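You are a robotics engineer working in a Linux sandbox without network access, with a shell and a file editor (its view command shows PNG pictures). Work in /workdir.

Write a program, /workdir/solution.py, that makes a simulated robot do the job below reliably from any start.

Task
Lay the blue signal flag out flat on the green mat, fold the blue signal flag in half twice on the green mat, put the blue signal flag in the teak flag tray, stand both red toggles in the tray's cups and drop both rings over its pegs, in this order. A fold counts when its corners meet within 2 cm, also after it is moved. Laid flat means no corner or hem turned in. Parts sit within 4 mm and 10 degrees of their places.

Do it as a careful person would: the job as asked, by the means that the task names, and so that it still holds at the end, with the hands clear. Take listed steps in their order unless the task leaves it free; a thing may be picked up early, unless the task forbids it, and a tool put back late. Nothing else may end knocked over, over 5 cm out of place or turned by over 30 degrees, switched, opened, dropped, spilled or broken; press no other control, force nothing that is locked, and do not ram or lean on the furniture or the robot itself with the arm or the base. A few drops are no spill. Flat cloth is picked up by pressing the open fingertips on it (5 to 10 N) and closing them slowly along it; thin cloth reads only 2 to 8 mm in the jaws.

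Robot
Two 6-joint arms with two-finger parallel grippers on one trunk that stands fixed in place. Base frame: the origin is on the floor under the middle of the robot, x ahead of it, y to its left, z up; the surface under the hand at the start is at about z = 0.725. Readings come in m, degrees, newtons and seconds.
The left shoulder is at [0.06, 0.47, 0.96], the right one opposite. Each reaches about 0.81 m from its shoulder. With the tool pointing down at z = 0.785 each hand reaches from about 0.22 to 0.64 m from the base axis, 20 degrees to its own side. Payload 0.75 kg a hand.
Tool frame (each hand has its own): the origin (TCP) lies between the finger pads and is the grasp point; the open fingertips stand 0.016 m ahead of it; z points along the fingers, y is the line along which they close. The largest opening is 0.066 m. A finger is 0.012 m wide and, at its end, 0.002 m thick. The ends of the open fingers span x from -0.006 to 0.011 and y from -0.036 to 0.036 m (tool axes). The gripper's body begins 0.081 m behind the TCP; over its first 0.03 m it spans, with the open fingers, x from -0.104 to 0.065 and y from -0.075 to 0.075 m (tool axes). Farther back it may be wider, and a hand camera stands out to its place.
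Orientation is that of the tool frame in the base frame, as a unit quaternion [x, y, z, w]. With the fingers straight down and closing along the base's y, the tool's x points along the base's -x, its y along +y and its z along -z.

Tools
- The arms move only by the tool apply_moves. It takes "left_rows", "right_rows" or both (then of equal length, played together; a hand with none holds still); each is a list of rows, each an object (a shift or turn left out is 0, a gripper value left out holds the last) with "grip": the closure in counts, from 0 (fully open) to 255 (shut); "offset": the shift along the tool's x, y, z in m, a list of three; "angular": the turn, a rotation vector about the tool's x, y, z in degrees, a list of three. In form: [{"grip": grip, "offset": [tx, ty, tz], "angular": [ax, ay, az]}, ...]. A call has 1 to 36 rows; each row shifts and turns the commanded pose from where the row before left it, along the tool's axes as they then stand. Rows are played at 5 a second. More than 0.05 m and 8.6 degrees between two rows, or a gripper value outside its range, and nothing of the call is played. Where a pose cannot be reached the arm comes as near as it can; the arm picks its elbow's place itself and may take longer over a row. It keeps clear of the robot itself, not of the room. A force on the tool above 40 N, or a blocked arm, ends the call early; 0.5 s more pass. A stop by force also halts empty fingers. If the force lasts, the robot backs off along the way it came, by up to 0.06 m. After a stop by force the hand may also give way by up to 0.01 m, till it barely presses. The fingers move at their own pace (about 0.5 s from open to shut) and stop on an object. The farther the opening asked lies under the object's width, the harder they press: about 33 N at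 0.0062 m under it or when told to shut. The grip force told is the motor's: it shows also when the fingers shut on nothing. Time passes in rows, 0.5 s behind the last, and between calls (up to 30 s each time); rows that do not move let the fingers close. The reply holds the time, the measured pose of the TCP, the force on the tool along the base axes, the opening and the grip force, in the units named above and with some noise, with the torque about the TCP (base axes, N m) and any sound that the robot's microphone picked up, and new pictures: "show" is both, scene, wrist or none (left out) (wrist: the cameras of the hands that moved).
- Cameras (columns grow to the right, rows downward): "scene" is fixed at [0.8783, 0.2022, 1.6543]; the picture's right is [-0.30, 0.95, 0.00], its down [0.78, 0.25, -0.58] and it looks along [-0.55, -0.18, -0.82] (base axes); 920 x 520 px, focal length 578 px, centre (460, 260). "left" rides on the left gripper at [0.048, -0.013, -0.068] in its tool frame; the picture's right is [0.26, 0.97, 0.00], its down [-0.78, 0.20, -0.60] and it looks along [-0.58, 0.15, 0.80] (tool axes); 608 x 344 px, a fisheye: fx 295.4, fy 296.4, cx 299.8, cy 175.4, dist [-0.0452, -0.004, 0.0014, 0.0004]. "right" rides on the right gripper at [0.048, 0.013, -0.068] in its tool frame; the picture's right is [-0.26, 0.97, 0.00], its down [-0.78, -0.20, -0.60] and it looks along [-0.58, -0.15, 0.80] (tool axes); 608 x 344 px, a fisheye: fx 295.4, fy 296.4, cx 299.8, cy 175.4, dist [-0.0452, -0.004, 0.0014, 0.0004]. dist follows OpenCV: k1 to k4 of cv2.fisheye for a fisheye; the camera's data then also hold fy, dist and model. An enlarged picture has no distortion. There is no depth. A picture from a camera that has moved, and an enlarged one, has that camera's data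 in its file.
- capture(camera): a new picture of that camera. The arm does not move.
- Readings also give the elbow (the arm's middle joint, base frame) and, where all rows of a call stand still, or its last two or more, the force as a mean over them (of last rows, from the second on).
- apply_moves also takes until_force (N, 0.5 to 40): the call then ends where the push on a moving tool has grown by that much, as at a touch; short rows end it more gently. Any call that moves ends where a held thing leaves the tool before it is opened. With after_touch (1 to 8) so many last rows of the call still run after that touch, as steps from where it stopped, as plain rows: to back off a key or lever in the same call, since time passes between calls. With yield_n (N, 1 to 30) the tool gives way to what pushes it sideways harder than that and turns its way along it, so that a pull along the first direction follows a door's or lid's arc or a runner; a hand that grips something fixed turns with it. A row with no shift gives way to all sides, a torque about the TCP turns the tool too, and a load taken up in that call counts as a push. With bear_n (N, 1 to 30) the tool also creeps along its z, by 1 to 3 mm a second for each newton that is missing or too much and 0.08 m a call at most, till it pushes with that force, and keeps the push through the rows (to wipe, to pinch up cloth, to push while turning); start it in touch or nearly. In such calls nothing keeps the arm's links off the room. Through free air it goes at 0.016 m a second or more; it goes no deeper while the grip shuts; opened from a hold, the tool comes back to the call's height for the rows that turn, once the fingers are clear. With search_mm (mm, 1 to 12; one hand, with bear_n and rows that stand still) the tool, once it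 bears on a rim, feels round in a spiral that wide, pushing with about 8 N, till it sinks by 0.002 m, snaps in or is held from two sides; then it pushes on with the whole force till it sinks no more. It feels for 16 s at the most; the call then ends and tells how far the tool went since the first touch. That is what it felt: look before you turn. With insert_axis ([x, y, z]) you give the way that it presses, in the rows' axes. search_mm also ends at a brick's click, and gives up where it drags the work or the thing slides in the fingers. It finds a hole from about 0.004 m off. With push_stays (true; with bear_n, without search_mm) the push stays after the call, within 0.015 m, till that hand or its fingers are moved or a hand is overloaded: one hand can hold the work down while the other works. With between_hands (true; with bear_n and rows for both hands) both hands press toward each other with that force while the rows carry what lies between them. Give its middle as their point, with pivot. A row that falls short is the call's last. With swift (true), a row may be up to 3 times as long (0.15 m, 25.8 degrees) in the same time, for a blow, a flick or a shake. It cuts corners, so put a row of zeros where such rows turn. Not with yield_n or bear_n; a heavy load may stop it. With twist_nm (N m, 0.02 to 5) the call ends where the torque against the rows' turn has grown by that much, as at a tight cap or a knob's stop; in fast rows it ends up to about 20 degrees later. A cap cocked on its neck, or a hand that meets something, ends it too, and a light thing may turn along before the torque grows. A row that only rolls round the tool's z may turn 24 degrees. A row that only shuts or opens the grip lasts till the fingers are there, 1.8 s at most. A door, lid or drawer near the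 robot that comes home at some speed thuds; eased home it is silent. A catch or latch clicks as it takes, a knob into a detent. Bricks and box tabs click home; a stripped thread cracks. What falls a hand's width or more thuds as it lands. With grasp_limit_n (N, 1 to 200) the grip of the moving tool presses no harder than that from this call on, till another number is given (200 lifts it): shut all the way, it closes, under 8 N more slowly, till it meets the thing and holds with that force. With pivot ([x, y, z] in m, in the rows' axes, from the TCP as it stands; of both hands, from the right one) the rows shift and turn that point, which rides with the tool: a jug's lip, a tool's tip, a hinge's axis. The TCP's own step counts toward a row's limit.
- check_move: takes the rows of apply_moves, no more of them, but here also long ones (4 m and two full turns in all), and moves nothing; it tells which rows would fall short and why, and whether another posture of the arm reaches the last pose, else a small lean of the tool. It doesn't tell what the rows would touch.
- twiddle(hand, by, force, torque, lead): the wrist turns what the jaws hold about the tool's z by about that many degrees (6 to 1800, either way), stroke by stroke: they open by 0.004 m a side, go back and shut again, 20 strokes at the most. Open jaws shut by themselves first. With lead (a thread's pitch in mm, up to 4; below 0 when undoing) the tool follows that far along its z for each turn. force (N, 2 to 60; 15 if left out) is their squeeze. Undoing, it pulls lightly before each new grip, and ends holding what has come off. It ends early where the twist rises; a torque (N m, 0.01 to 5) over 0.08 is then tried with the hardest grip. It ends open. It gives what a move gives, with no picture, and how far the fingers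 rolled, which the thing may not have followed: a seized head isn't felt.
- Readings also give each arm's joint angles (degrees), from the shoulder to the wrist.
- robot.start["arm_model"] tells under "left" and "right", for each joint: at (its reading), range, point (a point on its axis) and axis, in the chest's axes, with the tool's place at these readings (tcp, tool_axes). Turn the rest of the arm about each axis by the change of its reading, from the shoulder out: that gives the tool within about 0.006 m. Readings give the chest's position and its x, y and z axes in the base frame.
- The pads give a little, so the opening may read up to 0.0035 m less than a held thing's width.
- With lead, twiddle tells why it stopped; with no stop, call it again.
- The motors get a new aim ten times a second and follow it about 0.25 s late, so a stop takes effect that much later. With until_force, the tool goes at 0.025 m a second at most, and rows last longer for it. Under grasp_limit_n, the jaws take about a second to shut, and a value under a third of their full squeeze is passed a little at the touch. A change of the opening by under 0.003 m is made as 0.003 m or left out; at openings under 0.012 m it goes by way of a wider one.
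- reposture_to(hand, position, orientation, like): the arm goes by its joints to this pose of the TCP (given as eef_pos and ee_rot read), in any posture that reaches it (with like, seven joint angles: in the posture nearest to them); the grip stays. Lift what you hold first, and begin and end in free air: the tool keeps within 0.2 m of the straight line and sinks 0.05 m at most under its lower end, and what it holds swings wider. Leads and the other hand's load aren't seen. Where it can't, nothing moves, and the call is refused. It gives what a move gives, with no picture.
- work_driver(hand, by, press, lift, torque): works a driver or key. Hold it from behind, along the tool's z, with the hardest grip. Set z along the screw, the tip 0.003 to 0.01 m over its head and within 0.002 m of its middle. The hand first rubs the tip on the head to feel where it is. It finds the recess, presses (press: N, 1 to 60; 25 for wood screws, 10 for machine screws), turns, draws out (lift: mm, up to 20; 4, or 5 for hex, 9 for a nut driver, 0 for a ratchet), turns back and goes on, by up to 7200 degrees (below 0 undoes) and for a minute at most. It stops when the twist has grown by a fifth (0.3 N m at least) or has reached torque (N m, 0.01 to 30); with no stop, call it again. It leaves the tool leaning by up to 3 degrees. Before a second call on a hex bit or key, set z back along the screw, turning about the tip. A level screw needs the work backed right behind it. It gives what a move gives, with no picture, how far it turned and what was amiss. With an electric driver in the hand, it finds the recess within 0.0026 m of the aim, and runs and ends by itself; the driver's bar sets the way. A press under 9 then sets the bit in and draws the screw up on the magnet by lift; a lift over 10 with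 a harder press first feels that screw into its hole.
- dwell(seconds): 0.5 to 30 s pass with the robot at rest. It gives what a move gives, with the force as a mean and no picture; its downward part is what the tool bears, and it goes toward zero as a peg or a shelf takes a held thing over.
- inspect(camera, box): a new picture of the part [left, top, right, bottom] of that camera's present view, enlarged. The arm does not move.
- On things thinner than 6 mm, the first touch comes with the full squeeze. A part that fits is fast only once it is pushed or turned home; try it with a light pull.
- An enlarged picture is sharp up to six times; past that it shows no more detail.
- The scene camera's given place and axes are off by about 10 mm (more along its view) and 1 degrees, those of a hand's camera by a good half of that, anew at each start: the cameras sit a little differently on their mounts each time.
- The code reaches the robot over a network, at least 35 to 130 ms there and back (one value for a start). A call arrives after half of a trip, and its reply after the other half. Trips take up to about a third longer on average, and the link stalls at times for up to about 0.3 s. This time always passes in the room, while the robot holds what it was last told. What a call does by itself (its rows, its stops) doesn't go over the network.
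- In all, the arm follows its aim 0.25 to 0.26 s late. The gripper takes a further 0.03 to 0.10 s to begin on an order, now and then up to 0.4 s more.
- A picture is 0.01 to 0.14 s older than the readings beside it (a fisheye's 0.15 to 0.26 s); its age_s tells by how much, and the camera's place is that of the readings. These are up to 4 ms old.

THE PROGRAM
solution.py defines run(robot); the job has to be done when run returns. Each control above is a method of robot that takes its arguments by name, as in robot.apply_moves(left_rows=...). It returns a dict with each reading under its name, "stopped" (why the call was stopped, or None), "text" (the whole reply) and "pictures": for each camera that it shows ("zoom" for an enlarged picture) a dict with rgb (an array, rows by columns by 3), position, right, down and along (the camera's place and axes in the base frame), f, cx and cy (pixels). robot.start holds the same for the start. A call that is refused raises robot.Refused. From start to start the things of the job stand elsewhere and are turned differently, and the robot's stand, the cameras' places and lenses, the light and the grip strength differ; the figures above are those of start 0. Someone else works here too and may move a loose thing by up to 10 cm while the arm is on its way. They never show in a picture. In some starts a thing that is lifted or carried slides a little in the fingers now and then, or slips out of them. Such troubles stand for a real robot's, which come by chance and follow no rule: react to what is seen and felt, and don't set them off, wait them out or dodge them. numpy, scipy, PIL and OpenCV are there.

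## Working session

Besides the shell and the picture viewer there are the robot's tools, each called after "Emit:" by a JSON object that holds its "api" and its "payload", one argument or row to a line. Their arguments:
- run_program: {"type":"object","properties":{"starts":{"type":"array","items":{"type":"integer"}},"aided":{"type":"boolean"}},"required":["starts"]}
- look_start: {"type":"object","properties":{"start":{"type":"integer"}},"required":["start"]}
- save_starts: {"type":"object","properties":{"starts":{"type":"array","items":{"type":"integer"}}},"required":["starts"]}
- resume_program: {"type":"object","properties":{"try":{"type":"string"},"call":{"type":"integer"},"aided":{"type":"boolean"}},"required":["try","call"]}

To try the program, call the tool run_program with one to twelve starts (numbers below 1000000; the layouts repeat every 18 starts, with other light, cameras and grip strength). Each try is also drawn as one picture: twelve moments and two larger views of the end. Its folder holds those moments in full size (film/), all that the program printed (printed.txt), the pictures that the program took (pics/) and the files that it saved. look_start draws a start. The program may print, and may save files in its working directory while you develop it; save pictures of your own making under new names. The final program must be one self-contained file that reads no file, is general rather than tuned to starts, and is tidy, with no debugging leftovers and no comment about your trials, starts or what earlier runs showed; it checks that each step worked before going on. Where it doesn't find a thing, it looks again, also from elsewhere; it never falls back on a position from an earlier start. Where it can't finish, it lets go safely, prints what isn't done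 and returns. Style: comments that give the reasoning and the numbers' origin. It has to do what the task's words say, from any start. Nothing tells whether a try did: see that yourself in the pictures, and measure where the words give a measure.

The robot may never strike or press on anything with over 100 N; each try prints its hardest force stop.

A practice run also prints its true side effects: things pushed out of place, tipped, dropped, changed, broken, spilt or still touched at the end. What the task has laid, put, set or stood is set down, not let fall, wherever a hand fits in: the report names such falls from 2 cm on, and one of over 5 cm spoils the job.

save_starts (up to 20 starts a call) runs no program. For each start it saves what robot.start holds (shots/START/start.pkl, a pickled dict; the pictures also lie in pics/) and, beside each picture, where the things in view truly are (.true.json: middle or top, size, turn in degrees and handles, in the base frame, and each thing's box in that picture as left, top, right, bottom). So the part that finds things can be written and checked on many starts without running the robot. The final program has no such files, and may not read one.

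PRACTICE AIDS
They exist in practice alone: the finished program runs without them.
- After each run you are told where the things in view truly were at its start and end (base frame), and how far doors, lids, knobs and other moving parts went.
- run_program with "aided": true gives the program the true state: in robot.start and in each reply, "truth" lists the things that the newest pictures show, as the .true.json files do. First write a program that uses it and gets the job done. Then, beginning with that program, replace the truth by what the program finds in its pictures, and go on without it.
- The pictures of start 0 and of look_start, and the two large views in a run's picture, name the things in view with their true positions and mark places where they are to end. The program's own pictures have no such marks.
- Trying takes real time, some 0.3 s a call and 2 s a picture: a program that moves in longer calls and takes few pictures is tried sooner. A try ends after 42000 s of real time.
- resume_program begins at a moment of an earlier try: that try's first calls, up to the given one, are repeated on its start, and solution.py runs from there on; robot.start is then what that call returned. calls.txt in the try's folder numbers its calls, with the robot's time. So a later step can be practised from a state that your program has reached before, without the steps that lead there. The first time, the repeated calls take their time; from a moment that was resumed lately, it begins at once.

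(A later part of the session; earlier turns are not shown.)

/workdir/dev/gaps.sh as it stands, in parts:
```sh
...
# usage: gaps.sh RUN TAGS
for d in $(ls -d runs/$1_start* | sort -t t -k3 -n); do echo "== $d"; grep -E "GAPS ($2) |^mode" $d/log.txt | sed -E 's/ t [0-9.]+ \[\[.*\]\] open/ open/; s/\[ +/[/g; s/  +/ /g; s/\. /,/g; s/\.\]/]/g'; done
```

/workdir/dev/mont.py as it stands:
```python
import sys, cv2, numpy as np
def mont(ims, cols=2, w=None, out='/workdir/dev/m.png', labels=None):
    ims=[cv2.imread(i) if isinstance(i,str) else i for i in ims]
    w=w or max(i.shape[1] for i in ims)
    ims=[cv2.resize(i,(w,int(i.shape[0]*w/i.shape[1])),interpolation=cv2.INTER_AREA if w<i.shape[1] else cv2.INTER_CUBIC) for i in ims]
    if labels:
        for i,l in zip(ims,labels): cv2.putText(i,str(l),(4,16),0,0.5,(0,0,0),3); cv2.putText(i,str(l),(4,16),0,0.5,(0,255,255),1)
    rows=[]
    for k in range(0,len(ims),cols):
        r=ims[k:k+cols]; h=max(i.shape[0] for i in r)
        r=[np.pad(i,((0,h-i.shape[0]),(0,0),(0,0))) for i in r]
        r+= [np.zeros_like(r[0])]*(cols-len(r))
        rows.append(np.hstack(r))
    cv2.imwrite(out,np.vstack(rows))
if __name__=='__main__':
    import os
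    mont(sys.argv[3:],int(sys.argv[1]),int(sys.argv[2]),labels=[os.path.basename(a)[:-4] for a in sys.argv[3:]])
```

Emit:
{"api": "run_program", "payload": {
  "starts": [0,18,36,54,72,90,108,126,144,162,180,198],
  "aided": true
}}

```text
start 0: the program ran to its end; ended at 139 s after 100 calls; force stops 0; side effects: none; picture: runs/013_start0/film.png
truly, at the start (base frame, m): blue signal flag middle [0.416, 0.02, 0.732], its own corners [[0.277, 0.141, 0.725], [0.268, -0.113, 0.736], [0.568, -0.105, 0.725], [0.572, 0.09, 0.727]], 63% lying open; green mat top [0.415, 0.005, 0.725], turned -90.0 degrees; teak flag tray inside top [0.408, -0.359, 0.731], turned -66.0 degrees; teak flag tray middle [0.385, -0.369, 0.741], turned -66.0 degrees; flag toggle middle [0.268, 0.445, 0.747], turned 27.0 degrees; halyard ring middle [0.282, 0.4, 0.735], turned -65.0 degrees; flag toggle middle [0.329, 0.341, 0.756], turned -42.0 degrees; halyard ring middle [0.374, 0.336, 0.737], turned -177.0 degrees; toggle board middle [0.314, 0.325, 0.733], turned -98.0 degrees
truly, at the end (base frame, m): blue signal flag middle [0.398, -0.07, 0.737], its own corners [[0.516, -0.019, 0.728], [0.515, -0.071, 0.737], [0.399, -0.208, 0.727], [0.444, -0.151, 0.736]], 28% lying open; green mat top [0.415, 0.005, 0.725], turned -90.0 degrees; teak flag tray inside top [0.408, -0.359, 0.731], turned -66.0 degrees; teak flag tray middle [0.385, -0.369, 0.741], turned -66.0 degrees; flag toggle middle [0.268, 0.445, 0.747], turned 27.0 degrees; halyard ring middle [0.282, 0.4, 0.735], turned -65.0 degrees; flag toggle middle [0.329, 0.341, 0.756], turned -42.0 degrees; halyard ring middle [0.374, 0.336, 0.737], turned -177.0 degrees; toggle board middle [0.314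, 0.325, 0.733], turned -98.0 degrees

start 18: the program ran to its end; ended at 118 s after 75 calls; force stops 0; side effects: none; picture: runs/013_start18/film.png
truly, at the start (base frame, m): blue signal flag middle [0.416, 0.02, 0.732], its own corners [[0.277, 0.141, 0.725], [0.268, -0.113, 0.736], [0.568, -0.105, 0.725], [0.572, 0.09, 0.727]], 63% lying open; green mat top [0.415, 0.005, 0.725], turned -90.0 degrees; teak flag tray inside top [0.408, -0.359, 0.731], turned -66.0 degrees; teak flag tray middle [0.385, -0.369, 0.741], turned -66.0 degrees; flag toggle middle [0.268, 0.445, 0.747], turned 27.0 degrees; halyard ring middle [0.282, 0.4, 0.735], turned -65.0 degrees; flag toggle middle [0.329, 0.341, 0.756], turned -42.0 degrees; halyard ring middle [0.374, 0.336, 0.737], turned -177.0 degrees; toggle board middle [0.314, 0.325, 0.733], turned -98.0 degrees
truly, at the end (base frame, m): blue signal flag middle [0.394, -0.401, 0.74], its own corners [[0.484, -0.448, 0.735], [0.481, -0.426, 0.746], [0.485, -0.451, 0.732], [0.482, -0.434, 0.741]], 17% lying open; green mat top [0.415, 0.005, 0.725], turned -90.0 degrees; teak flag tray inside top [0.408, -0.359, 0.731], turned -66.0 degrees; teak flag tray middle [0.385, -0.369, 0.741], turned -66.0 degrees; flag toggle middle [0.268, 0.445, 0.747], turned 27.0 degrees; halyard ring middle [0.282, 0.4, 0.735], turned -65.0 degrees; flag toggle middle [0.329, 0.341, 0.756], turned -42.0 degrees; halyard ring middle [0.374, 0.336, 0.737], turned -177.0 degrees; toggle board middle [0.314, 0.325, 0.733], turned -98.0 degrees

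start 36: the program ran to its end; ended at 112 s after 72 calls; force stops 0; side effects: none; picture: runs/013_start36/film.png
truly, at the start (base frame, m): blue signal flag middle [0.416, 0.02, 0.732], its own corners [[0.277, 0.141, 0.725], [0.268, -0.113, 0.736], [0.568, -0.105, 0.725], [0.572, 0.09, 0.727]], 63% lying open; green mat top [0.415, 0.005, 0.725], turned -90.0 degrees; teak flag tray inside top [0.408, -0.359, 0.731], turned -66.0 degrees; teak flag tray middle [0.385, -0.369, 0.741], turned -66.0 degrees; flag toggle middle [0.268, 0.445, 0.747], turned 27.0 degrees; halyard ring middle [0.282, 0.4, 0.735], turned -65.0 degrees; flag toggle middle [0.329, 0.341, 0.756], turned -42.0 degrees; halyard ring middle [0.374, 0.336, 0.737], turned -177.0 degrees; toggle board middle [0.314, 0.325, 0.733], turned -98.0 degrees
truly, at the end (base frame, m): blue signal flag middle [0.369, -0.046, 0.733], its own corners [[0.46, -0.115, 0.731], [0.458, -0.115, 0.73], [0.445, -0.12, 0.725], [0.458, -0.085, 0.74]], 21% lying open; green mat top [0.415, 0.005, 0.725], turned -90.0 degrees; teak flag tray inside top [0.407, -0.36, 0.731], turned -67.0 degrees; teak flag tray middle [0.384, -0.37, 0.741], turned -67.0 degrees; flag toggle middle [0.268, 0.445, 0.747], turned 27.0 degrees; halyard ring middle [0.282, 0.4, 0.735], turned -65.0 degrees; flag toggle middle [0.329, 0.341, 0.756], turned -42.0 degrees; halyard ring middle [0.374, 0.336, 0.737], turned -177.0 degrees; toggle board middle [0.314, 0.325, 0.733], turned -98.0 degrees

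start 54: the program ran to its end; ended at 100 s after 68 calls; force stops 0; side effects: none; picture: runs/013_start54/film.png
truly, at the start (base frame, m): blue signal flag middle [0.416, 0.02, 0.732], its own corners [[0.277, 0.141, 0.725], [0.268, -0.113, 0.736], [0.568, -0.105, 0.725], [0.572, 0.09, 0.727]], 63% lying open; green mat top [0.415, 0.005, 0.725], turned -90.0 degrees; teak flag tray inside top [0.408, -0.359, 0.731], turned -66.0 degrees; teak flag tray middle [0.385, -0.369, 0.741], turned -66.0 degrees; flag toggle middle [0.268, 0.445, 0.747], turned 27.0 degrees; halyard ring middle [0.282, 0.4, 0.735], turned -65.0 degrees; flag toggle middle [0.329, 0.341, 0.756], turned -42.0 degrees; halyard ring middle [0.374, 0.336, 0.737], turned -177.0 degrees; toggle board middle [0.314, 0.325, 0.733], turned -98.0 degrees
truly, at the end (base frame, m): blue signal flag middle [0.385, -0.398, 0.737], its own corners [[0.486, -0.454, 0.737], [0.483, -0.398, 0.739], [0.473, -0.404, 0.733], [0.483, -0.451, 0.742]], 20% lying open; green mat top [0.415, 0.005, 0.725], turned -90.0 degrees; teak flag tray inside top [0.408, -0.359, 0.731], turned -66.0 degrees; teak flag tray middle [0.385, -0.369, 0.741], turned -66.0 degrees; flag toggle middle [0.268, 0.445, 0.747], turned 27.0 degrees; halyard ring middle [0.282, 0.4, 0.735], turned -65.0 degrees; flag toggle middle [0.329, 0.341, 0.756], turned -42.0 degrees; halyard ring middle [0.374, 0.336, 0.737], turned -177.0 degrees; toggle board middle [0.314, 0.325, 0.733], turned -98.0 degrees

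start 72: the program ran to its end; ended at 100 s after 71 calls; force stops 0; side effects: none; picture: runs/013_start72/film.png
truly, at the start (base frame, m): blue signal flag middle [0.416, 0.02, 0.732], its own corners [[0.277, 0.141, 0.725], [0.268, -0.113, 0.736], [0.568, -0.105, 0.725], [0.572, 0.09, 0.727]], 63% lying open; green mat top [0.415, 0.005, 0.725], turned -90.0 degrees; teak flag tray inside top [0.408, -0.359, 0.731], turned -66.0 degrees; teak flag tray middle [0.385, -0.369, 0.741], turned -66.0 degrees; flag toggle middle [0.268, 0.445, 0.747], turned 27.0 degrees; halyard ring middle [0.282, 0.4, 0.735], turned -65.0 degrees; flag toggle middle [0.329, 0.341, 0.756], turned -42.0 degrees; halyard ring middle [0.374, 0.336, 0.737], turned -177.0 degrees; toggle board middle [0.314, 0.325, 0.733], turned -98.0 degrees
truly, at the end (base frame, m): blue signal flag middle [0.382, -0.023, 0.732], its own corners [[0.504, -0.02, 0.731], [0.472, 0.009, 0.728], [0.461, -0.084, 0.727], [0.464, -0.09, 0.733]], 23% lying open; green mat top [0.415, 0.005, 0.725], turned -90.0 degrees; teak flag tray inside top [0.407, -0.359, 0.731], turned -66.0 degrees; teak flag tray middle [0.384, -0.369, 0.741], turned -66.0 degrees; flag toggle middle [0.268, 0.445, 0.747], turned 27.0 degrees; halyard ring middle [0.282, 0.4, 0.735], turned -65.0 degrees; flag toggle middle [0.329, 0.341, 0.756], turned -42.0 degrees; halyard ring middle [0.374, 0.336, 0.737], turned -177.0 degrees; toggle board middle [0.314, 0.325, 0.733], turned -98.0 degrees

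start 90: the program ran to its end; ended at 147 s after 112 calls; force stops 2, the hardest at 48 N; side effects: none; picture: runs/013_start90/film.png
truly, at the start (base frame, m): blue signal flag middle [0.416, 0.02, 0.732], its own corners [[0.277, 0.141, 0.725], [0.268, -0.113, 0.736], [0.568, -0.105, 0.725], [0.572, 0.09, 0.727]], 63% lying open; green mat top [0.415, 0.005, 0.725], turned -90.0 degrees; teak flag tray inside top [0.408, -0.359, 0.731], turned -66.0 degrees; teak flag tray middle [0.385, -0.369, 0.741], turned -66.0 degrees; flag toggle middle [0.268, 0.445, 0.747], turned 27.0 degrees; halyard ring middle [0.282, 0.4, 0.735], turned -65.0 degrees; flag toggle middle [0.329, 0.341, 0.756], turned -42.0 degrees; halyard ring middle [0.374, 0.336, 0.737], turned -177.0 degrees; toggle board middle [0.314, 0.325, 0.733], turned -98.0 degrees
truly, at the end (base frame, m): blue signal flag middle [0.412, -0.056, 0.74], its own corners [[0.536, 0.073, 0.726], [0.466, -0.056, 0.731], [0.432, -0.137, 0.73], [0.456, -0.143, 0.746]], 24% lying open; green mat top [0.415, 0.005, 0.725], turned -90.0 degrees; teak flag tray inside top [0.408, -0.359, 0.731], turned -66.0 degrees; teak flag tray middle [0.385, -0.369, 0.741], turned -66.0 degrees; flag toggle middle [0.268, 0.445, 0.747], turned 27.0 degrees; halyard ring middle [0.282, 0.4, 0.735], turned -65.0 degrees; flag toggle middle [0.329, 0.341, 0.756], turned -42.0 degrees; halyard ring middle [0.374, 0.336, 0.737], turned -177.0 degrees; toggle board middle [0.314, 0.325, 0.733], turned -98.0 degrees

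start 108: the program ran to its end; ended at 108 s after 70 calls; force stops 0; side effects: none; picture: runs/013_start108/film.png
truly, at the start (base frame, m): blue signal flag middle [0.416, 0.02, 0.732], its own corners [[0.277, 0.141, 0.725], [0.268, -0.113, 0.736], [0.568, -0.105, 0.725], [0.572, 0.09, 0.727]], 63% lying open; green mat top [0.415, 0.005, 0.725], turned -90.0 degrees; teak flag tray inside top [0.408, -0.359, 0.731], turned -66.0 degrees; teak flag tray middle [0.385, -0.369, 0.741], turned -66.0 degrees; flag toggle middle [0.268, 0.445, 0.747], turned 27.0 degrees; halyard ring middle [0.282, 0.4, 0.735], turned -65.0 degrees; flag toggle middle [0.329, 0.341, 0.756], turned -42.0 degrees; halyard ring middle [0.374, 0.336, 0.737], turned -177.0 degrees; toggle board middle [0.314, 0.325, 0.733], turned -98.0 degrees
truly, at the end (base frame, m): blue signal flag middle [0.389, -0.412, 0.738], its own corners [[0.4, -0.304, 0.731], [0.431, -0.314, 0.731], [0.433, -0.318, 0.732], [0.402, -0.315, 0.731]], 18% lying open; green mat top [0.415, 0.005, 0.725], turned -90.0 degrees; teak flag tray inside top [0.408, -0.359, 0.731], turned -66.0 degrees; teak flag tray middle [0.385, -0.369, 0.741], turned -66.0 degrees; flag toggle middle [0.268, 0.445, 0.747], turned 27.0 degrees; halyard ring middle [0.282, 0.4, 0.735], turned -65.0 degrees; flag toggle middle [0.329, 0.341, 0.756], turned -42.0 degrees; halyard ring middle [0.374, 0.336, 0.737], turned -177.0 degrees; toggle board middle [0.314, 0.325, 0.733], turned -98.0 degrees

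start 126: the program ran to its end; ended at 146 s after 111 calls; force stops 1, the hardest at 40 N; side effects: none; picture: runs/013_start126/film.png
truly, at the start (base frame, m): blue signal flag middle [0.416, 0.02, 0.732], its own corners [[0.277, 0.141, 0.725], [0.268, -0.113, 0.736], [0.568, -0.105, 0.725], [0.572, 0.09, 0.727]], 63% lying open; green mat top [0.415, 0.005, 0.725], turned -90.0 degrees; teak flag tray inside top [0.408, -0.359, 0.731], turned -66.0 degrees; teak flag tray middle [0.385, -0.369, 0.741], turned -66.0 degrees; flag toggle middle [0.268, 0.445, 0.747], turned 27.0 degrees; halyard ring middle [0.282, 0.4, 0.735], turned -65.0 degrees; flag toggle middle [0.329, 0.341, 0.756], turned -42.0 degrees; halyard ring middle [0.374, 0.336, 0.737], turned -177.0 degrees; toggle board middle [0.314, 0.325, 0.733], turned -98.0 degrees
truly, at the end (base frame, m): blue signal flag middle [0.402, 0.066, 0.741], its own corners [[0.466, 0.048, 0.746], [0.515, 0.048, 0.74], [0.428, 0.167, 0.752], [0.444, 0.027, 0.757]], 23% lying open; green mat top [0.415, 0.005, 0.725], turned -90.0 degrees; teak flag tray inside top [0.408, -0.359, 0.731], turned -66.0 degrees; teak flag tray middle [0.385, -0.369, 0.741], turned -66.0 degrees; flag toggle middle [0.268, 0.445, 0.747], turned 27.0 degrees; halyard ring middle [0.282, 0.4, 0.735], turned -65.0 degrees; flag toggle middle [0.329, 0.341, 0.756], turned -42.0 degrees; halyard ring middle [0.374, 0.336, 0.737], turned -177.0 degrees; toggle board middle [0.314, 0.325, 0.733], turned -98.0 degrees

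start 144: the program ran to its end; ended at 149 s after 109 calls; force stops 0; side effects: none; picture: runs/013_start144/film.png
truly, at the start (base frame, m): blue signal flag middle [0.416, 0.02, 0.732], its own corners [[0.277, 0.141, 0.725], [0.268, -0.113, 0.736], [0.568, -0.105, 0.725], [0.572, 0.09, 0.727]], 63% lying open; green mat top [0.415, 0.005, 0.725], turned -90.0 degrees; teak flag tray inside top [0.408, -0.359, 0.731], turned -66.0 degrees; teak flag tray middle [0.385, -0.369, 0.741], turned -66.0 degrees; flag toggle middle [0.268, 0.445, 0.747], turned 27.0 degrees; halyard ring middle [0.282, 0.4, 0.735], turned -65.0 degrees; flag toggle middle [0.329, 0.341, 0.756], turned -42.0 degrees; halyard ring middle [0.374, 0.336, 0.737], turned -177.0 degrees; toggle board middle [0.314, 0.325, 0.733], turned -98.0 degrees
truly, at the end (base frame, m): blue signal flag middle [0.395, -0.403, 0.74], its own corners [[0.426, -0.312, 0.731], [0.42, -0.291, 0.731], [0.406, -0.294, 0.731], [0.421, -0.309, 0.731]], 17% lying open; green mat top [0.415, 0.005, 0.725], turned -90.0 degrees; teak flag tray inside top [0.408, -0.359, 0.731], turned -66.0 degrees; teak flag tray middle [0.385, -0.369, 0.741], turned -66.0 degrees; flag toggle middle [0.268, 0.445, 0.747], turned 27.0 degrees; halyard ring middle [0.282, 0.4, 0.735], turned -65.0 degrees; flag toggle middle [0.329, 0.341, 0.756], turned -42.0 degrees; halyard ring middle [0.374, 0.336, 0.737], turned -177.0 degrees; toggle board middle [0.314, 0.325, 0.733], turned -98.0 degrees

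start 162: the program ran to its end; ended at 112 s after 73 calls; force stops 0; side effects: none; picture: runs/013_start162/film.png
truly, at the start (base frame, m): blue signal flag middle [0.416, 0.02, 0.732], its own corners [[0.277, 0.141, 0.725], [0.268, -0.113, 0.736], [0.568, -0.105, 0.725], [0.572, 0.09, 0.727]], 63% lying open; green mat top [0.415, 0.005, 0.725], turned -90.0 degrees; teak flag tray inside top [0.408, -0.359, 0.731], turned -66.0 degrees; teak flag tray middle [0.385, -0.369, 0.741], turned -66.0 degrees; flag toggle middle [0.268, 0.445, 0.747], turned 27.0 degrees; halyard ring middle [0.282, 0.4, 0.735], turned -65.0 degrees; flag toggle middle [0.329, 0.341, 0.756], turned -42.0 degrees; halyard ring middle [0.374, 0.336, 0.737], turned -177.0 degrees; toggle board middle [0.314, 0.325, 0.733], turned -98.0 degrees
truly, at the end (base frame, m): blue signal flag middle [0.392, -0.41, 0.739], its own corners [[0.443, -0.307, 0.731], [0.442, -0.307, 0.732], [0.444, -0.324, 0.734], [0.44, -0.339, 0.731]], 19% lying open; green mat top [0.415, 0.005, 0.725], turned -90.0 degrees; teak flag tray inside top [0.408, -0.359, 0.731], turned -66.0 degrees; teak flag tray middle [0.385, -0.369, 0.741], turned -66.0 degrees; flag toggle middle [0.268, 0.445, 0.747], turned 27.0 degrees; halyard ring middle [0.282, 0.4, 0.735], turned -65.0 degrees; flag toggle middle [0.329, 0.341, 0.756], turned -42.0 degrees; halyard ring middle [0.374, 0.336, 0.737], turned -177.0 degrees; toggle board middle [0.314, 0.325, 0.733], turned -98.0 degrees

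start 180: the program ran to its end; ended at 141 s after 108 calls; force stops 1, the hardest at 50 N; side effects: none; picture: runs/013_start180/film.png
truly, at the start (base frame, m): blue signal flag middle [0.416, 0.02, 0.732], its own corners [[0.277, 0.141, 0.725], [0.268, -0.113, 0.736], [0.568, -0.105, 0.725], [0.572, 0.09, 0.727]], 63% lying open; green mat top [0.415, 0.005, 0.725], turned -90.0 degrees; teak flag tray inside top [0.408, -0.359, 0.731], turned -66.0 degrees; teak flag tray middle [0.385, -0.369, 0.741], turned -66.0 degrees; flag toggle middle [0.268, 0.445, 0.747], turned 27.0 degrees; halyard ring middle [0.282, 0.4, 0.735], turned -65.0 degrees; flag toggle middle [0.329, 0.341, 0.756], turned -42.0 degrees; halyard ring middle [0.374, 0.336, 0.737], turned -177.0 degrees; toggle board middle [0.314, 0.325, 0.733], turned -98.0 degrees
truly, at the end (base frame, m): blue signal flag middle [0.412, 0.06, 0.738], its own corners [[0.434, 0.118, 0.728], [0.477, 0.078, 0.725], [0.389, 0.196, 0.725], [0.47, 0.083, 0.737]], 26% lying open; green mat top [0.415, 0.005, 0.725], turned -90.0 degrees; teak flag tray inside top [0.408, -0.359, 0.731], turned -66.0 degrees; teak flag tray middle [0.385, -0.369, 0.741], turned -66.0 degrees; flag toggle middle [0.268, 0.445, 0.747], turned 27.0 degrees; halyard ring middle [0.282, 0.4, 0.735], turned -65.0 degrees; flag toggle middle [0.329, 0.341, 0.756], turned -42.0 degrees; halyard ring middle [0.374, 0.336, 0.737], turned -177.0 degrees; toggle board middle [0.314, 0.325, 0.733], turned -98.0 degrees

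start 198: the program ran to its end; ended at 161 s after 119 calls; force stops 1, the hardest at 41 N; side effects: none; picture: runs/013_start198/film.png
truly, at the start (base frame, m): blue signal flag middle [0.416, 0.02, 0.732], its own corners [[0.277, 0.141, 0.725], [0.268, -0.113, 0.736], [0.568, -0.105, 0.725], [0.572, 0.09, 0.727]], 63% lying open; green mat top [0.415, 0.005, 0.725], turned -90.0 degrees; teak flag tray inside top [0.408, -0.359, 0.731], turned -66.0 degrees; teak flag tray middle [0.385, -0.369, 0.741], turned -66.0 degrees; flag toggle middle [0.268, 0.445, 0.747], turned 27.0 degrees; halyard ring middle [0.282, 0.4, 0.735], turned -65.0 degrees; flag toggle middle [0.329, 0.341, 0.756], turned -42.0 degrees; halyard ring middle [0.374, 0.336, 0.737], turned -177.0 degrees; toggle board middle [0.314, 0.325, 0.733], turned -98.0 degrees
truly, at the end (base frame, m): blue signal flag middle [0.407, 0.061, 0.743], its own corners [[0.409, 0.126, 0.725], [0.46, 0.059, 0.725], [0.455, 0.143, 0.725], [0.465, 0.103, 0.725]], 20% lying open; green mat top [0.415, 0.005, 0.725], turned -90.0 degrees; teak flag tray inside top [0.408, -0.359, 0.731], turned -66.0 degrees; teak flag tray middle [0.385, -0.369, 0.741], turned -66.0 degrees; flag toggle middle [0.268, 0.445, 0.747], turned 27.0 degrees; halyard ring middle [0.282, 0.4, 0.735], turned -65.0 degrees; flag toggle middle [0.329, 0.341, 0.756], turned -42.0 degrees; halyard ring middle [0.374, 0.336, 0.737], turned -177.0 degrees; toggle board middle [0.314, 0.325, 0.733], turned -98.0 degrees
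```

```bash
cd /workdir; for s in 0 18 36 54 72 90 108 126 144 162 180 198; do echo "== $s $(grep ^mode runs/013_start$s/log.txt)"; grep -E "PINCH|VFIT|REL|GAPS (FOLD1|FOLD2|shut3|TRAY)" runs/013_start$s/log.txt | sed -E 's/ t [0-9.]+ \[\[.*\]\] open/ open/; s/\[ +/[/g; s/  +/ /g; s/\. /,/g; s/\.\]/]/g' | cut -c1-130 | awk '/PINCH/{printf "%s;", substr($0,7); p=1; next} {if(p)print ""; p=0; print}'; done
```

```text
== 0 mode B 1 1 cw 0.122 0 fr
 1 0 l w 0.0015 d [120,106]; 1 0 r w 0.0017 d [121,108];
 REL hang x0.582 h154,152 back [-13,-9,21,27] across [184,-173,-190,167] z [37,36,59,56] 
 REL L1 x0.347 h15,20 back [106,99,88,95] across [186,-192,-192,183] z [3,0,0,11] 
 GAPS FOLD1 open 0.43 top 0.745 | 03 [-13,-7,13] 12 [-12,2,1] 01 [-20,-379,-3] max 380.0
 2 0 r w 0.003 d [155,146]; 2 0 l w 0.0 d [155,146]; 2 1 r w 0.003 d [155,145]; 2 1 l w 0.0 d [153,147]; 2 2 r w 0.0029 d [155,144]; 2 2 l w 0.0 d [149,150];
 REL hang x0.542 h170,174 back [10,11,23,73] across [-4,-59,-130,-80] z [0,0,51,49] 
 REL L2 x0.312 h15,14 back [212,202,65,122] across [-4,-57,-174,-124] z [5,12,2,8] 
 GAPS FOLD2 open 0.28 top 0.765 | 03 [-72,-132,8] 12 [-116,-137,-10] 01 [-1,-52,9] max 222.0
 GAPS shut3 open 0.28 top 0.765 | 03 [-72,-132,8] 12 [-116,-137,-10] 01 [-1,-52,9] max 222.0
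 GAPS TRAY open 0.28 top 0.765 | 03 [-72,-132,8] 12 [-116,-137,-10] 01 [-1,-52,9] max 222.0
== 18 mode B 2 2 cw 0.108 1 nr
 1 0 l w 0.0015 d [119,109]; 1 0 r w 0.0017 d [121,105];
 REL hang x0.580 h151,152 back [-11,-13,28,27] across [183,-178,-188,172] z [33,43,54,50] 
 REL L1 x0.347 h16,16 back [108,89,100,102] across [187,-177,-191,186] z [3,0,0,9] 
 GAPS FOLD1 open 0.44 top 0.744 | 03 [-7,-1,8] 12 [9,-14,0] 01 [-23,-363,-2] max 377.0
 VFIT ['r 0.26', 'l 0.29']
 2 0 r w 0.002 d [140,145]; 2 0 l w 0.0036 d [139,146];
 REL hang x0.542 h171,173 back [-2,3,-15,46] across [-81,-69,-90,-73] z [33,32,31,45] 
 REL L2 x0.314 h14,16 back [138,139,128,139] across [-71,-57,-84,-60] z [6,12,1,19] 
 GAPS FOLD2 open 0.19 top 0.755 | 03 [-2,11,12] 12 [-7,-29,-10] 01 [-2,15,6] max 31.0
 GAPS shut3 open 0.17 top 0.754 | 03 [4,12,16] 12 [-11,-24,-11] 01 [5,15,11] max 29.0
 GAPS TRAY open 0.17 top 0.759 | 03 [-2,14,6] 12 [4,-25,-14] 01 [-3,22,11] max 29.0
== 36 mode B 3 2 cw 0.122 1 fr
 1 0 l w 0.0017 d [118,99]; 1 0 r w 0.0049 d [123,112];
 REL hang x0.582 h154,152 back [-9,16,49,33] across [177,-173,-185,171] z [30,34,63,54] 
 REL L1 x0.347 h17,18 back [120,112,102,103] across [188,-191,-186,177] z [3,0,1,10] 
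 GAPS FOLD1 open 0.48 top 0.749 | 03 [-16,-12,8] 12 [-12,5,1] 01 [-4,-380,-2] max 380.0
 VFIT ['r 0.22', 'l 1.04']
 2 0 r w 0.002 d [142,131]; 2 0 l w 0.0064 d [137,136];
 REL hang x0.541 h171,174 back [3,5,-27,26] across [-105,-109,-100,-80] z [37,35,41,36] 
 REL L2 x0.312 h14,16 back [139,137,123,140] across [-98,-98,-100,-68] z [7,5,0,15] 
 GAPS FOLD2 open 0.21 top 0.76 | 03 [-2,30,9] 12 [-13,-5,-5] 01 [-2,0,-1] max 40.0
 GAPS shut3 open 0.21 top 0.76 | 03 [-2,30,9] 12 [-13,-5,-5] 01 [-2,0,-1] max 40.0
 GAPS TRAY open 0.21 top 0.76 | 03 [-2,30,9] 12 [-13,-5,-5] 01 [-2,0,-1] max 40.0
== 54 mode B 2 1 cw 0.108 0 nr
 1 0 l w 0.0019 d [121,108]; 1 0 r w 0.0019 d [114,117];
 REL hang x0.581 h152,152 back [-24,-13,32,25] across [185,-177,-178,175] z [44,43,43,49] 
 REL L1 x0.345 h18,15 back [100,101,107,103] across [190,-189,-186,189] z [2,0,0,11] 
 GAPS FOLD1 open 0.42 top 0.738 | 03 [3,-2,9] 12 [6,3,0] 01 [0,-379,-2] max 379.0
 2 0 r w 0.0019 d [140,158]; 2 0 l w 0.0041 d [149,148];
 REL hang x0.541 h171,174 back [27,17,-26,51] across [-93,-55,-60,-95] z [43,19,21,61] 
 REL L2 x0.312 h17,17 back [127,146,74,125] across [-95,-42,-55,-94] z [4,5,0,11] 
 GAPS FOLD2 open 0.21 top 0.759 | 03 [-2,0,7] 12 [-68,-24,-6] 01 [10,54,2] max 72.0
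 GAPS shut3 open 0.19 top 0.764 | 03 [-3,2,6] 12 [-72,-13,-6] 01 [25,53,1] max 73.0
 GAPS TRAY open 0.2 top 0.769 | 03 [-3,3,5] 12 [-10,-6,-6] 01 [-3,56,2] max 56.0
== 72 mode A 1 2 cw 0.112 0 fr
 1 0 l w 0.0015 d [120,110]; 1 0 r w 0.0015 d [120,101];
 REL hang x0.562 h153,153 back [-12,-13,14,32] across [183,-179,-191,166] z [41,43,57,53] 
 REL L1 x0.326 h11,12 back [106,101,96,101] across [188,-192,-191,181] z [3,0,1,11] 
 GAPS FOLD1 open 0.43 top 0.749 | 03 [-3,-8,11] 12 [-6,1,1] 01 [-1,-379,-3] max 379.0
 2 0 r w 0.0015 d [148,151]; 2 0 l w 0.0015 d [146,153];
 REL hang x0.544 h178,188 back [-19,-20,-30,21] across [-16,-6,-73,-84] z [0,0,39,44] 
 REL L2 x0.312 h15,14 back [198,171,144,152] across [-6,26,-64,-72] z [3,3,1,13] 
 GAPS FOLD2 open 0.23 top 0.756 | 03 [-36,-71,7] 12 [-12,-93,-1] 01 [-31,29,-2] max 101.0
 GAPS shut3 open 0.23 top 0.755 | 03 [-40,-70,2] 12 [-11,-93,-1] 01 [-32,29,-3] max 99.0
 GAPS TRAY open 0.23 top 0.755 | 03 [-40,-70,2] 12 [-11,-93,-1] 01 [-32,29,-3] max 99.0
== 90 mode A 2 1 cw 0.112 1 nr
 1 0 l w 0.0067 d [123,115]; 1 0 r w 0.0016 d [121,107];
 REL hang x0.562 h153,152 back [-18,-25,9,20] across [186,-177,-190,164] z [38,39,57,52] 
 REL L1 x0.327 h17,16 back [108,107,92,95] across [190,-190,-190,184] z [4,0,1,11] 
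 GAPS FOLD1 open 0.44 top 0.748 | 03 [-12,-8,12] 12 [-16,1,0] 01 [-11,-380,-2] max 380.0
 VFIT ['r 0.12', 'l 0.33']
 2 0 r w 0.0016 d [159,154]; 2 0 l w 0.0 d [155,158]; 2 1 r w 0.0016 d [160,153]; 2 1 l w 0.0 d [157,156]; 2 2 r w 0.0016 d [160,153]; 2 2 l w 0.0 d [159,155];
 REL hang x0.545 h179,193 back [69,-36,62,74] across [12,-41,-111,-81] z [2,0,67,47] 
 REL L2 x0.310 h16,15 back [246,156,110,132] across [79,-36,-109,-119] z [2,9,5,25] 
 GAPS FOLD2 open 0.24 top 0.768 | 03 [-80,-216,20] 12 [-34,-81,-1] 01 [-70,-129,5] max 234.0
 GAPS shut3 open 0.24 top 0.768 | 03 [-80,-216,20] 12 [-34,-81,-1] 01 [-70,-129,5] max 234.0
 GAPS TRAY open 0.24 top 0.768 | 03 [-80,-216,20] 12 [-34,-81,-1] 01 [-70,-129,5] max 234.0
== 108 mode B 1 2 ccw 0.108 0 nr
 1 0 l w 0.0015 d [121,108]; 1 0 r w 0.0018 d [114,104];
 REL hang x0.582 h151,152 back [-14,-11,36,34] across [181,-178,-183,169] z [35,49,58,56] 
 REL L1 x0.348 h17,19 back [106,87,97,94] across [187,-162,-188,186] z [3,0,6,11] 
 GAPS FOLD1 open 0.43 top 0.745 | 03 [-12,-5,10] 12 [9,-27,6] 01 [-10,-348,-3] max 375.0
 2 0 l w 0.002 d [131,138]; 2 0 r w 0.0066 d [129,140];
 REL hang x0.541 h174,172 back [21,16,28,-22] across [93,65,90,80] z [41,37,34,43] 
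 REL L2 x0.315 h11,14 back [133,140,151,118] across [83,61,78,54] z [2,0,0,0] 
 GAPS FOLD2 open 0.2 top 0.746 | 03 [-20,-27,0] 12 [16,12,0] 01 [3,-24,0] max 42.0
 GAPS shut3 open 0.17 top 0.759 | 03 [-22,-25,0] 12 [17,11,0] 01 [-2,-24,0] max 39.0
 GAPS TRAY open 0.18 top 0.768 | 03 [2,-11,0] 12 [2,-4,1] 01 [31,-10,0] max 36.0
== 126 mode B 2 1 ccw 0.122 1 nr
 1 0 l w 0.0016 d [113,103]; 1 0 r w 0.0016 d [109,105];
 REL hang x0.581 h155,152 back [-0,-3,30,43] across [181,-179,-183,176] z [45,44,51,61] 
 REL L1 x0.347 h16,16 back [108,103,102,101] across [187,-193,-186,188] z [2,0,1,12] 
 GAPS FOLD1 open 0.44 top 0.738 | 03 [-7,0,11] 12 [-1,7,1] 01 [-5,-380,-2] max 380.0
 VFIT ['l 0.12', 'r 0.11']
 2 0 l w 0.0016 d [135,126]; 2 0 r w 0.0 d [123,138]; 2 1 l w 0.0016 d [135,126]; 2 1 r w 0.0 d [136,126]; 2 2 l w 0.0016 d [136,125]; 2 2 r w 0.0 d [111,150];
 REL hang x0.541 h175,171 back [-1,38,3,16] across [39,43,140,-10] z [2,0,67,35] 
 REL L2 x0.311 h14,15 back [160,206,105,141] across [33,42,142,8] z [23,20,32,34] 
 GAPS FOLD2 open 0.23 top 0.777 | 03 [-22,-21,11] 12 [-87,119,12] 01 [49,0,-6] max 148.0
 GAPS shut3 open 0.23 top 0.777 | 03 [-22,-21,11] 12 [-87,119,12] 01 [49,0,-6] max 148.0
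 GAPS TRAY open 0.23 top 0.777 | 03 [-22,-21,11] 12 [-87,119,12] 01 [49,0,-6] max 148.0
== 144 mode B 3 1 ccw 0.108 1 nr
 1 0 l w 0.0047 d [104,95]; 1 0 r w 0.0022 d [111,102];
 REL hang x0.582 h154,153 back [-7,-3,35,33] across [178,-182,-179,181] z [52,44,60,70] 
 REL L1 x0.350 h15,15 back [100,102,95,88] across [181,-196,-184,192] z [1,0,1,10] 
 GAPS FOLD1 open 0.41 top 0.741 | 03 [-11,9,9] 12 [-6,13,1] 01 [1,-378,-1] max 387.0
 VFIT ['l -0.20', 'r 0.05']
 2 0 l w 0.0022 d [129,127]; 2 0 r w 0.0 d [133,123]; 2 1 l w 0.0022 d [129,127]; 2 1 r w 0.0 d [133,123]; 2 2 l w 0.0022 d [128,127]; 2 2 r w 0.0 d [134,121];
 REL hang x0.543 h173,173 back [-7,1,30,-21] across [125,136,140,126] z [52,56,77,56] 
 REL L2 x0.309 h15,15 back [113,110,98,109] across [132,151,145,135] z [0,0,0,0] 
 GAPS FOLD2 open 0.18 top 0.768 | 03 [-2,4,0] 12 [-16,-1,0] 01 [1,19,0] max 23.0
 GAPS shut3 open 0.17 top 0.769 | 03 [-3,4,0] 12 [-19,1,3] 01 [-3,21,0] max 31.0
 GAPS TRAY open 0.17 top 0.772 | 03 [-5,3,0] 12 [-14,-3,0] 01 [-6,21,0] max 27.0
== 162 mode B 2 2 ccw 0.122 0 nr
 1 0 l w 0.0037 d [122,110]; 1 0 r w 0.0031 d [123,106];
 REL hang x0.582 h155,155 back [1,-8,36,42] across [177,-180,-192,166] z [26,33,63,62] 
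 REL L1 x0.345 h16,15 back [121,114,100,100] across [184,-196,-194,181] z [3,0,1,10] 
 GAPS FOLD1 open 0.49 top 0.747 | 03 [-22,-5,8] 12 [-17,3,1] 01 [-8,-380,-3] max 380.0
 2 0 l w 0.0022 d [151,145]; 2 0 r w 0.002 d [150,147];
 REL hang x0.542 h174,172 back [-2,-2,25,-25] across [75,80,64,39] z [21,29,29,23] 
 REL L2 x0.313 h14,17 back [146,147,149,113] across [76,81,60,35] z [0,0,0,0] 
 GAPS FOLD2 open 0.21 top 0.751 | 03 [-40,-33,0] 12 [-3,-21,0] 01 [3,5,0] max 57.0
 GAPS shut3 open 0.18 top 0.762 | 03 [-38,-35,0] 12 [-3,-18,4] 01 [1,0,0] max 52.0
 GAPS TRAY open 0.19 top 0.768 | 03 [-3,-32,0] 12 [2,-17,2] 01 [-1,0,1] max 32.0
== 180 mode A 3 1 ccw 0.112 0 nr
 1 0 l w 0.0019 d [121,106]; 1 0 r w 0.0016 d [110,114];
 REL hang x0.560 h153,153 back [-8,-13,27,36] across [182,-181,-185,173] z [34,45,50,54] 
 REL L1 x0.327 h15,14 back [112,101,104,102] across [187,-193,-186,188] z [3,0,0,12] 
 GAPS FOLD1 open 0.43 top 0.74 | 03 [-12,1,13] 12 [2,6,0] 01 [-10,-379,-2] max 380.0
 2 0 l w 0.0019 d [126,128]; 2 0 r w 0.0 d [122,131]; 2 1 l w 0.0016 d [126,127]; 2 1 r w 0.0 d [127,126]; 2 2 l w 0.0016 d [126,127]; 2 2 r w 0.0 d [133,120];
 REL hang x0.545 h194,182 back [-64,-8,-24,37] across [38,58,142,43] z [2,0,98,40] 
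 REL L2 x0.313 h14,19 back [117,153,76,150] across [86,47,165,49] z [4,0,0,19] 
 GAPS FOLD2 open 0.26 top 0.784 | 03 [27,-42,9] 12 [-58,129,0] 01 [30,-44,-3] max 141.0
 GAPS shut3 open 0.26 top 0.78 | 03 [35,-35,9] 12 [-88,118,0] 01 [42,-40,-3] max 147.0
 GAPS TRAY open 0.26 top 0.781 | 03 [36,-35,9] 12 [-88,118,0] 01 [43,-40,-3] max 147.0
== 198 mode A 2 2 ccw 0.112 1 nr
 1 0 l w 0.0016 d [123,108]; 1 0 r w 0.0016 d [113,107];
 REL hang x0.563 h151,151 back [-24,-19,18,25] across [181,-179,-185,172] z [36,41,53,53] 
 REL L1 x0.327 h16,15 back [107,103,94,95] across [188,-191,-189,187] z [3,0,1,12] 
 GAPS FOLD1 open 0.44 top 0.744 | 03 [-11,-6,12] 12 [-11,3,1] 01 [10,-379,-3] max 379.0
 VFIT ['l 0.03', 'r 0.02']
 2 0 l w 0.0016 d [130,136]; 2 0 r w 0.0 d [140,125]; 2 1 l w 0.0016 d [129,136]; 2 1 r w 0.0 d [132,132]; 2 2 l w 0.0016 d [129,136]; 2 2 r w 0.0 d [132,133];
 REL hang x0.545 h194,179 back [-94,-5,-8,-43] across [93,12,114,74] z [2,0,65,56] 
 REL L2 x0.313 h18,16 back [83,147,124,142] across [98,43,123,87] z [0,0,0,0] 
 GAPS FOLD2 open 0.2 top 0.793 | 03 [57,-23,0] 12 [-6,85,0] 01 [52,-68,0] max 86.0
 GAPS shut3 open 0.2 top 0.793 | 03 [56,-23,0] 12 [-5,84,0] 01 [51,-67,0] max 84.0
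 GAPS TRAY open 0.2 top 0.793 | 03 [56,-23,0] 12 [-5,84,0] 01 [51,-67,0] max 84.0
```

```bash
cd /workdir; python3 dev/mont.py 3 600 $(for s in 0 18 36 54 72 90 108 126 144 162 180 198; do ls runs/013_start$s/s*fold2r.jpg; done)
```

```text
(no output)
```

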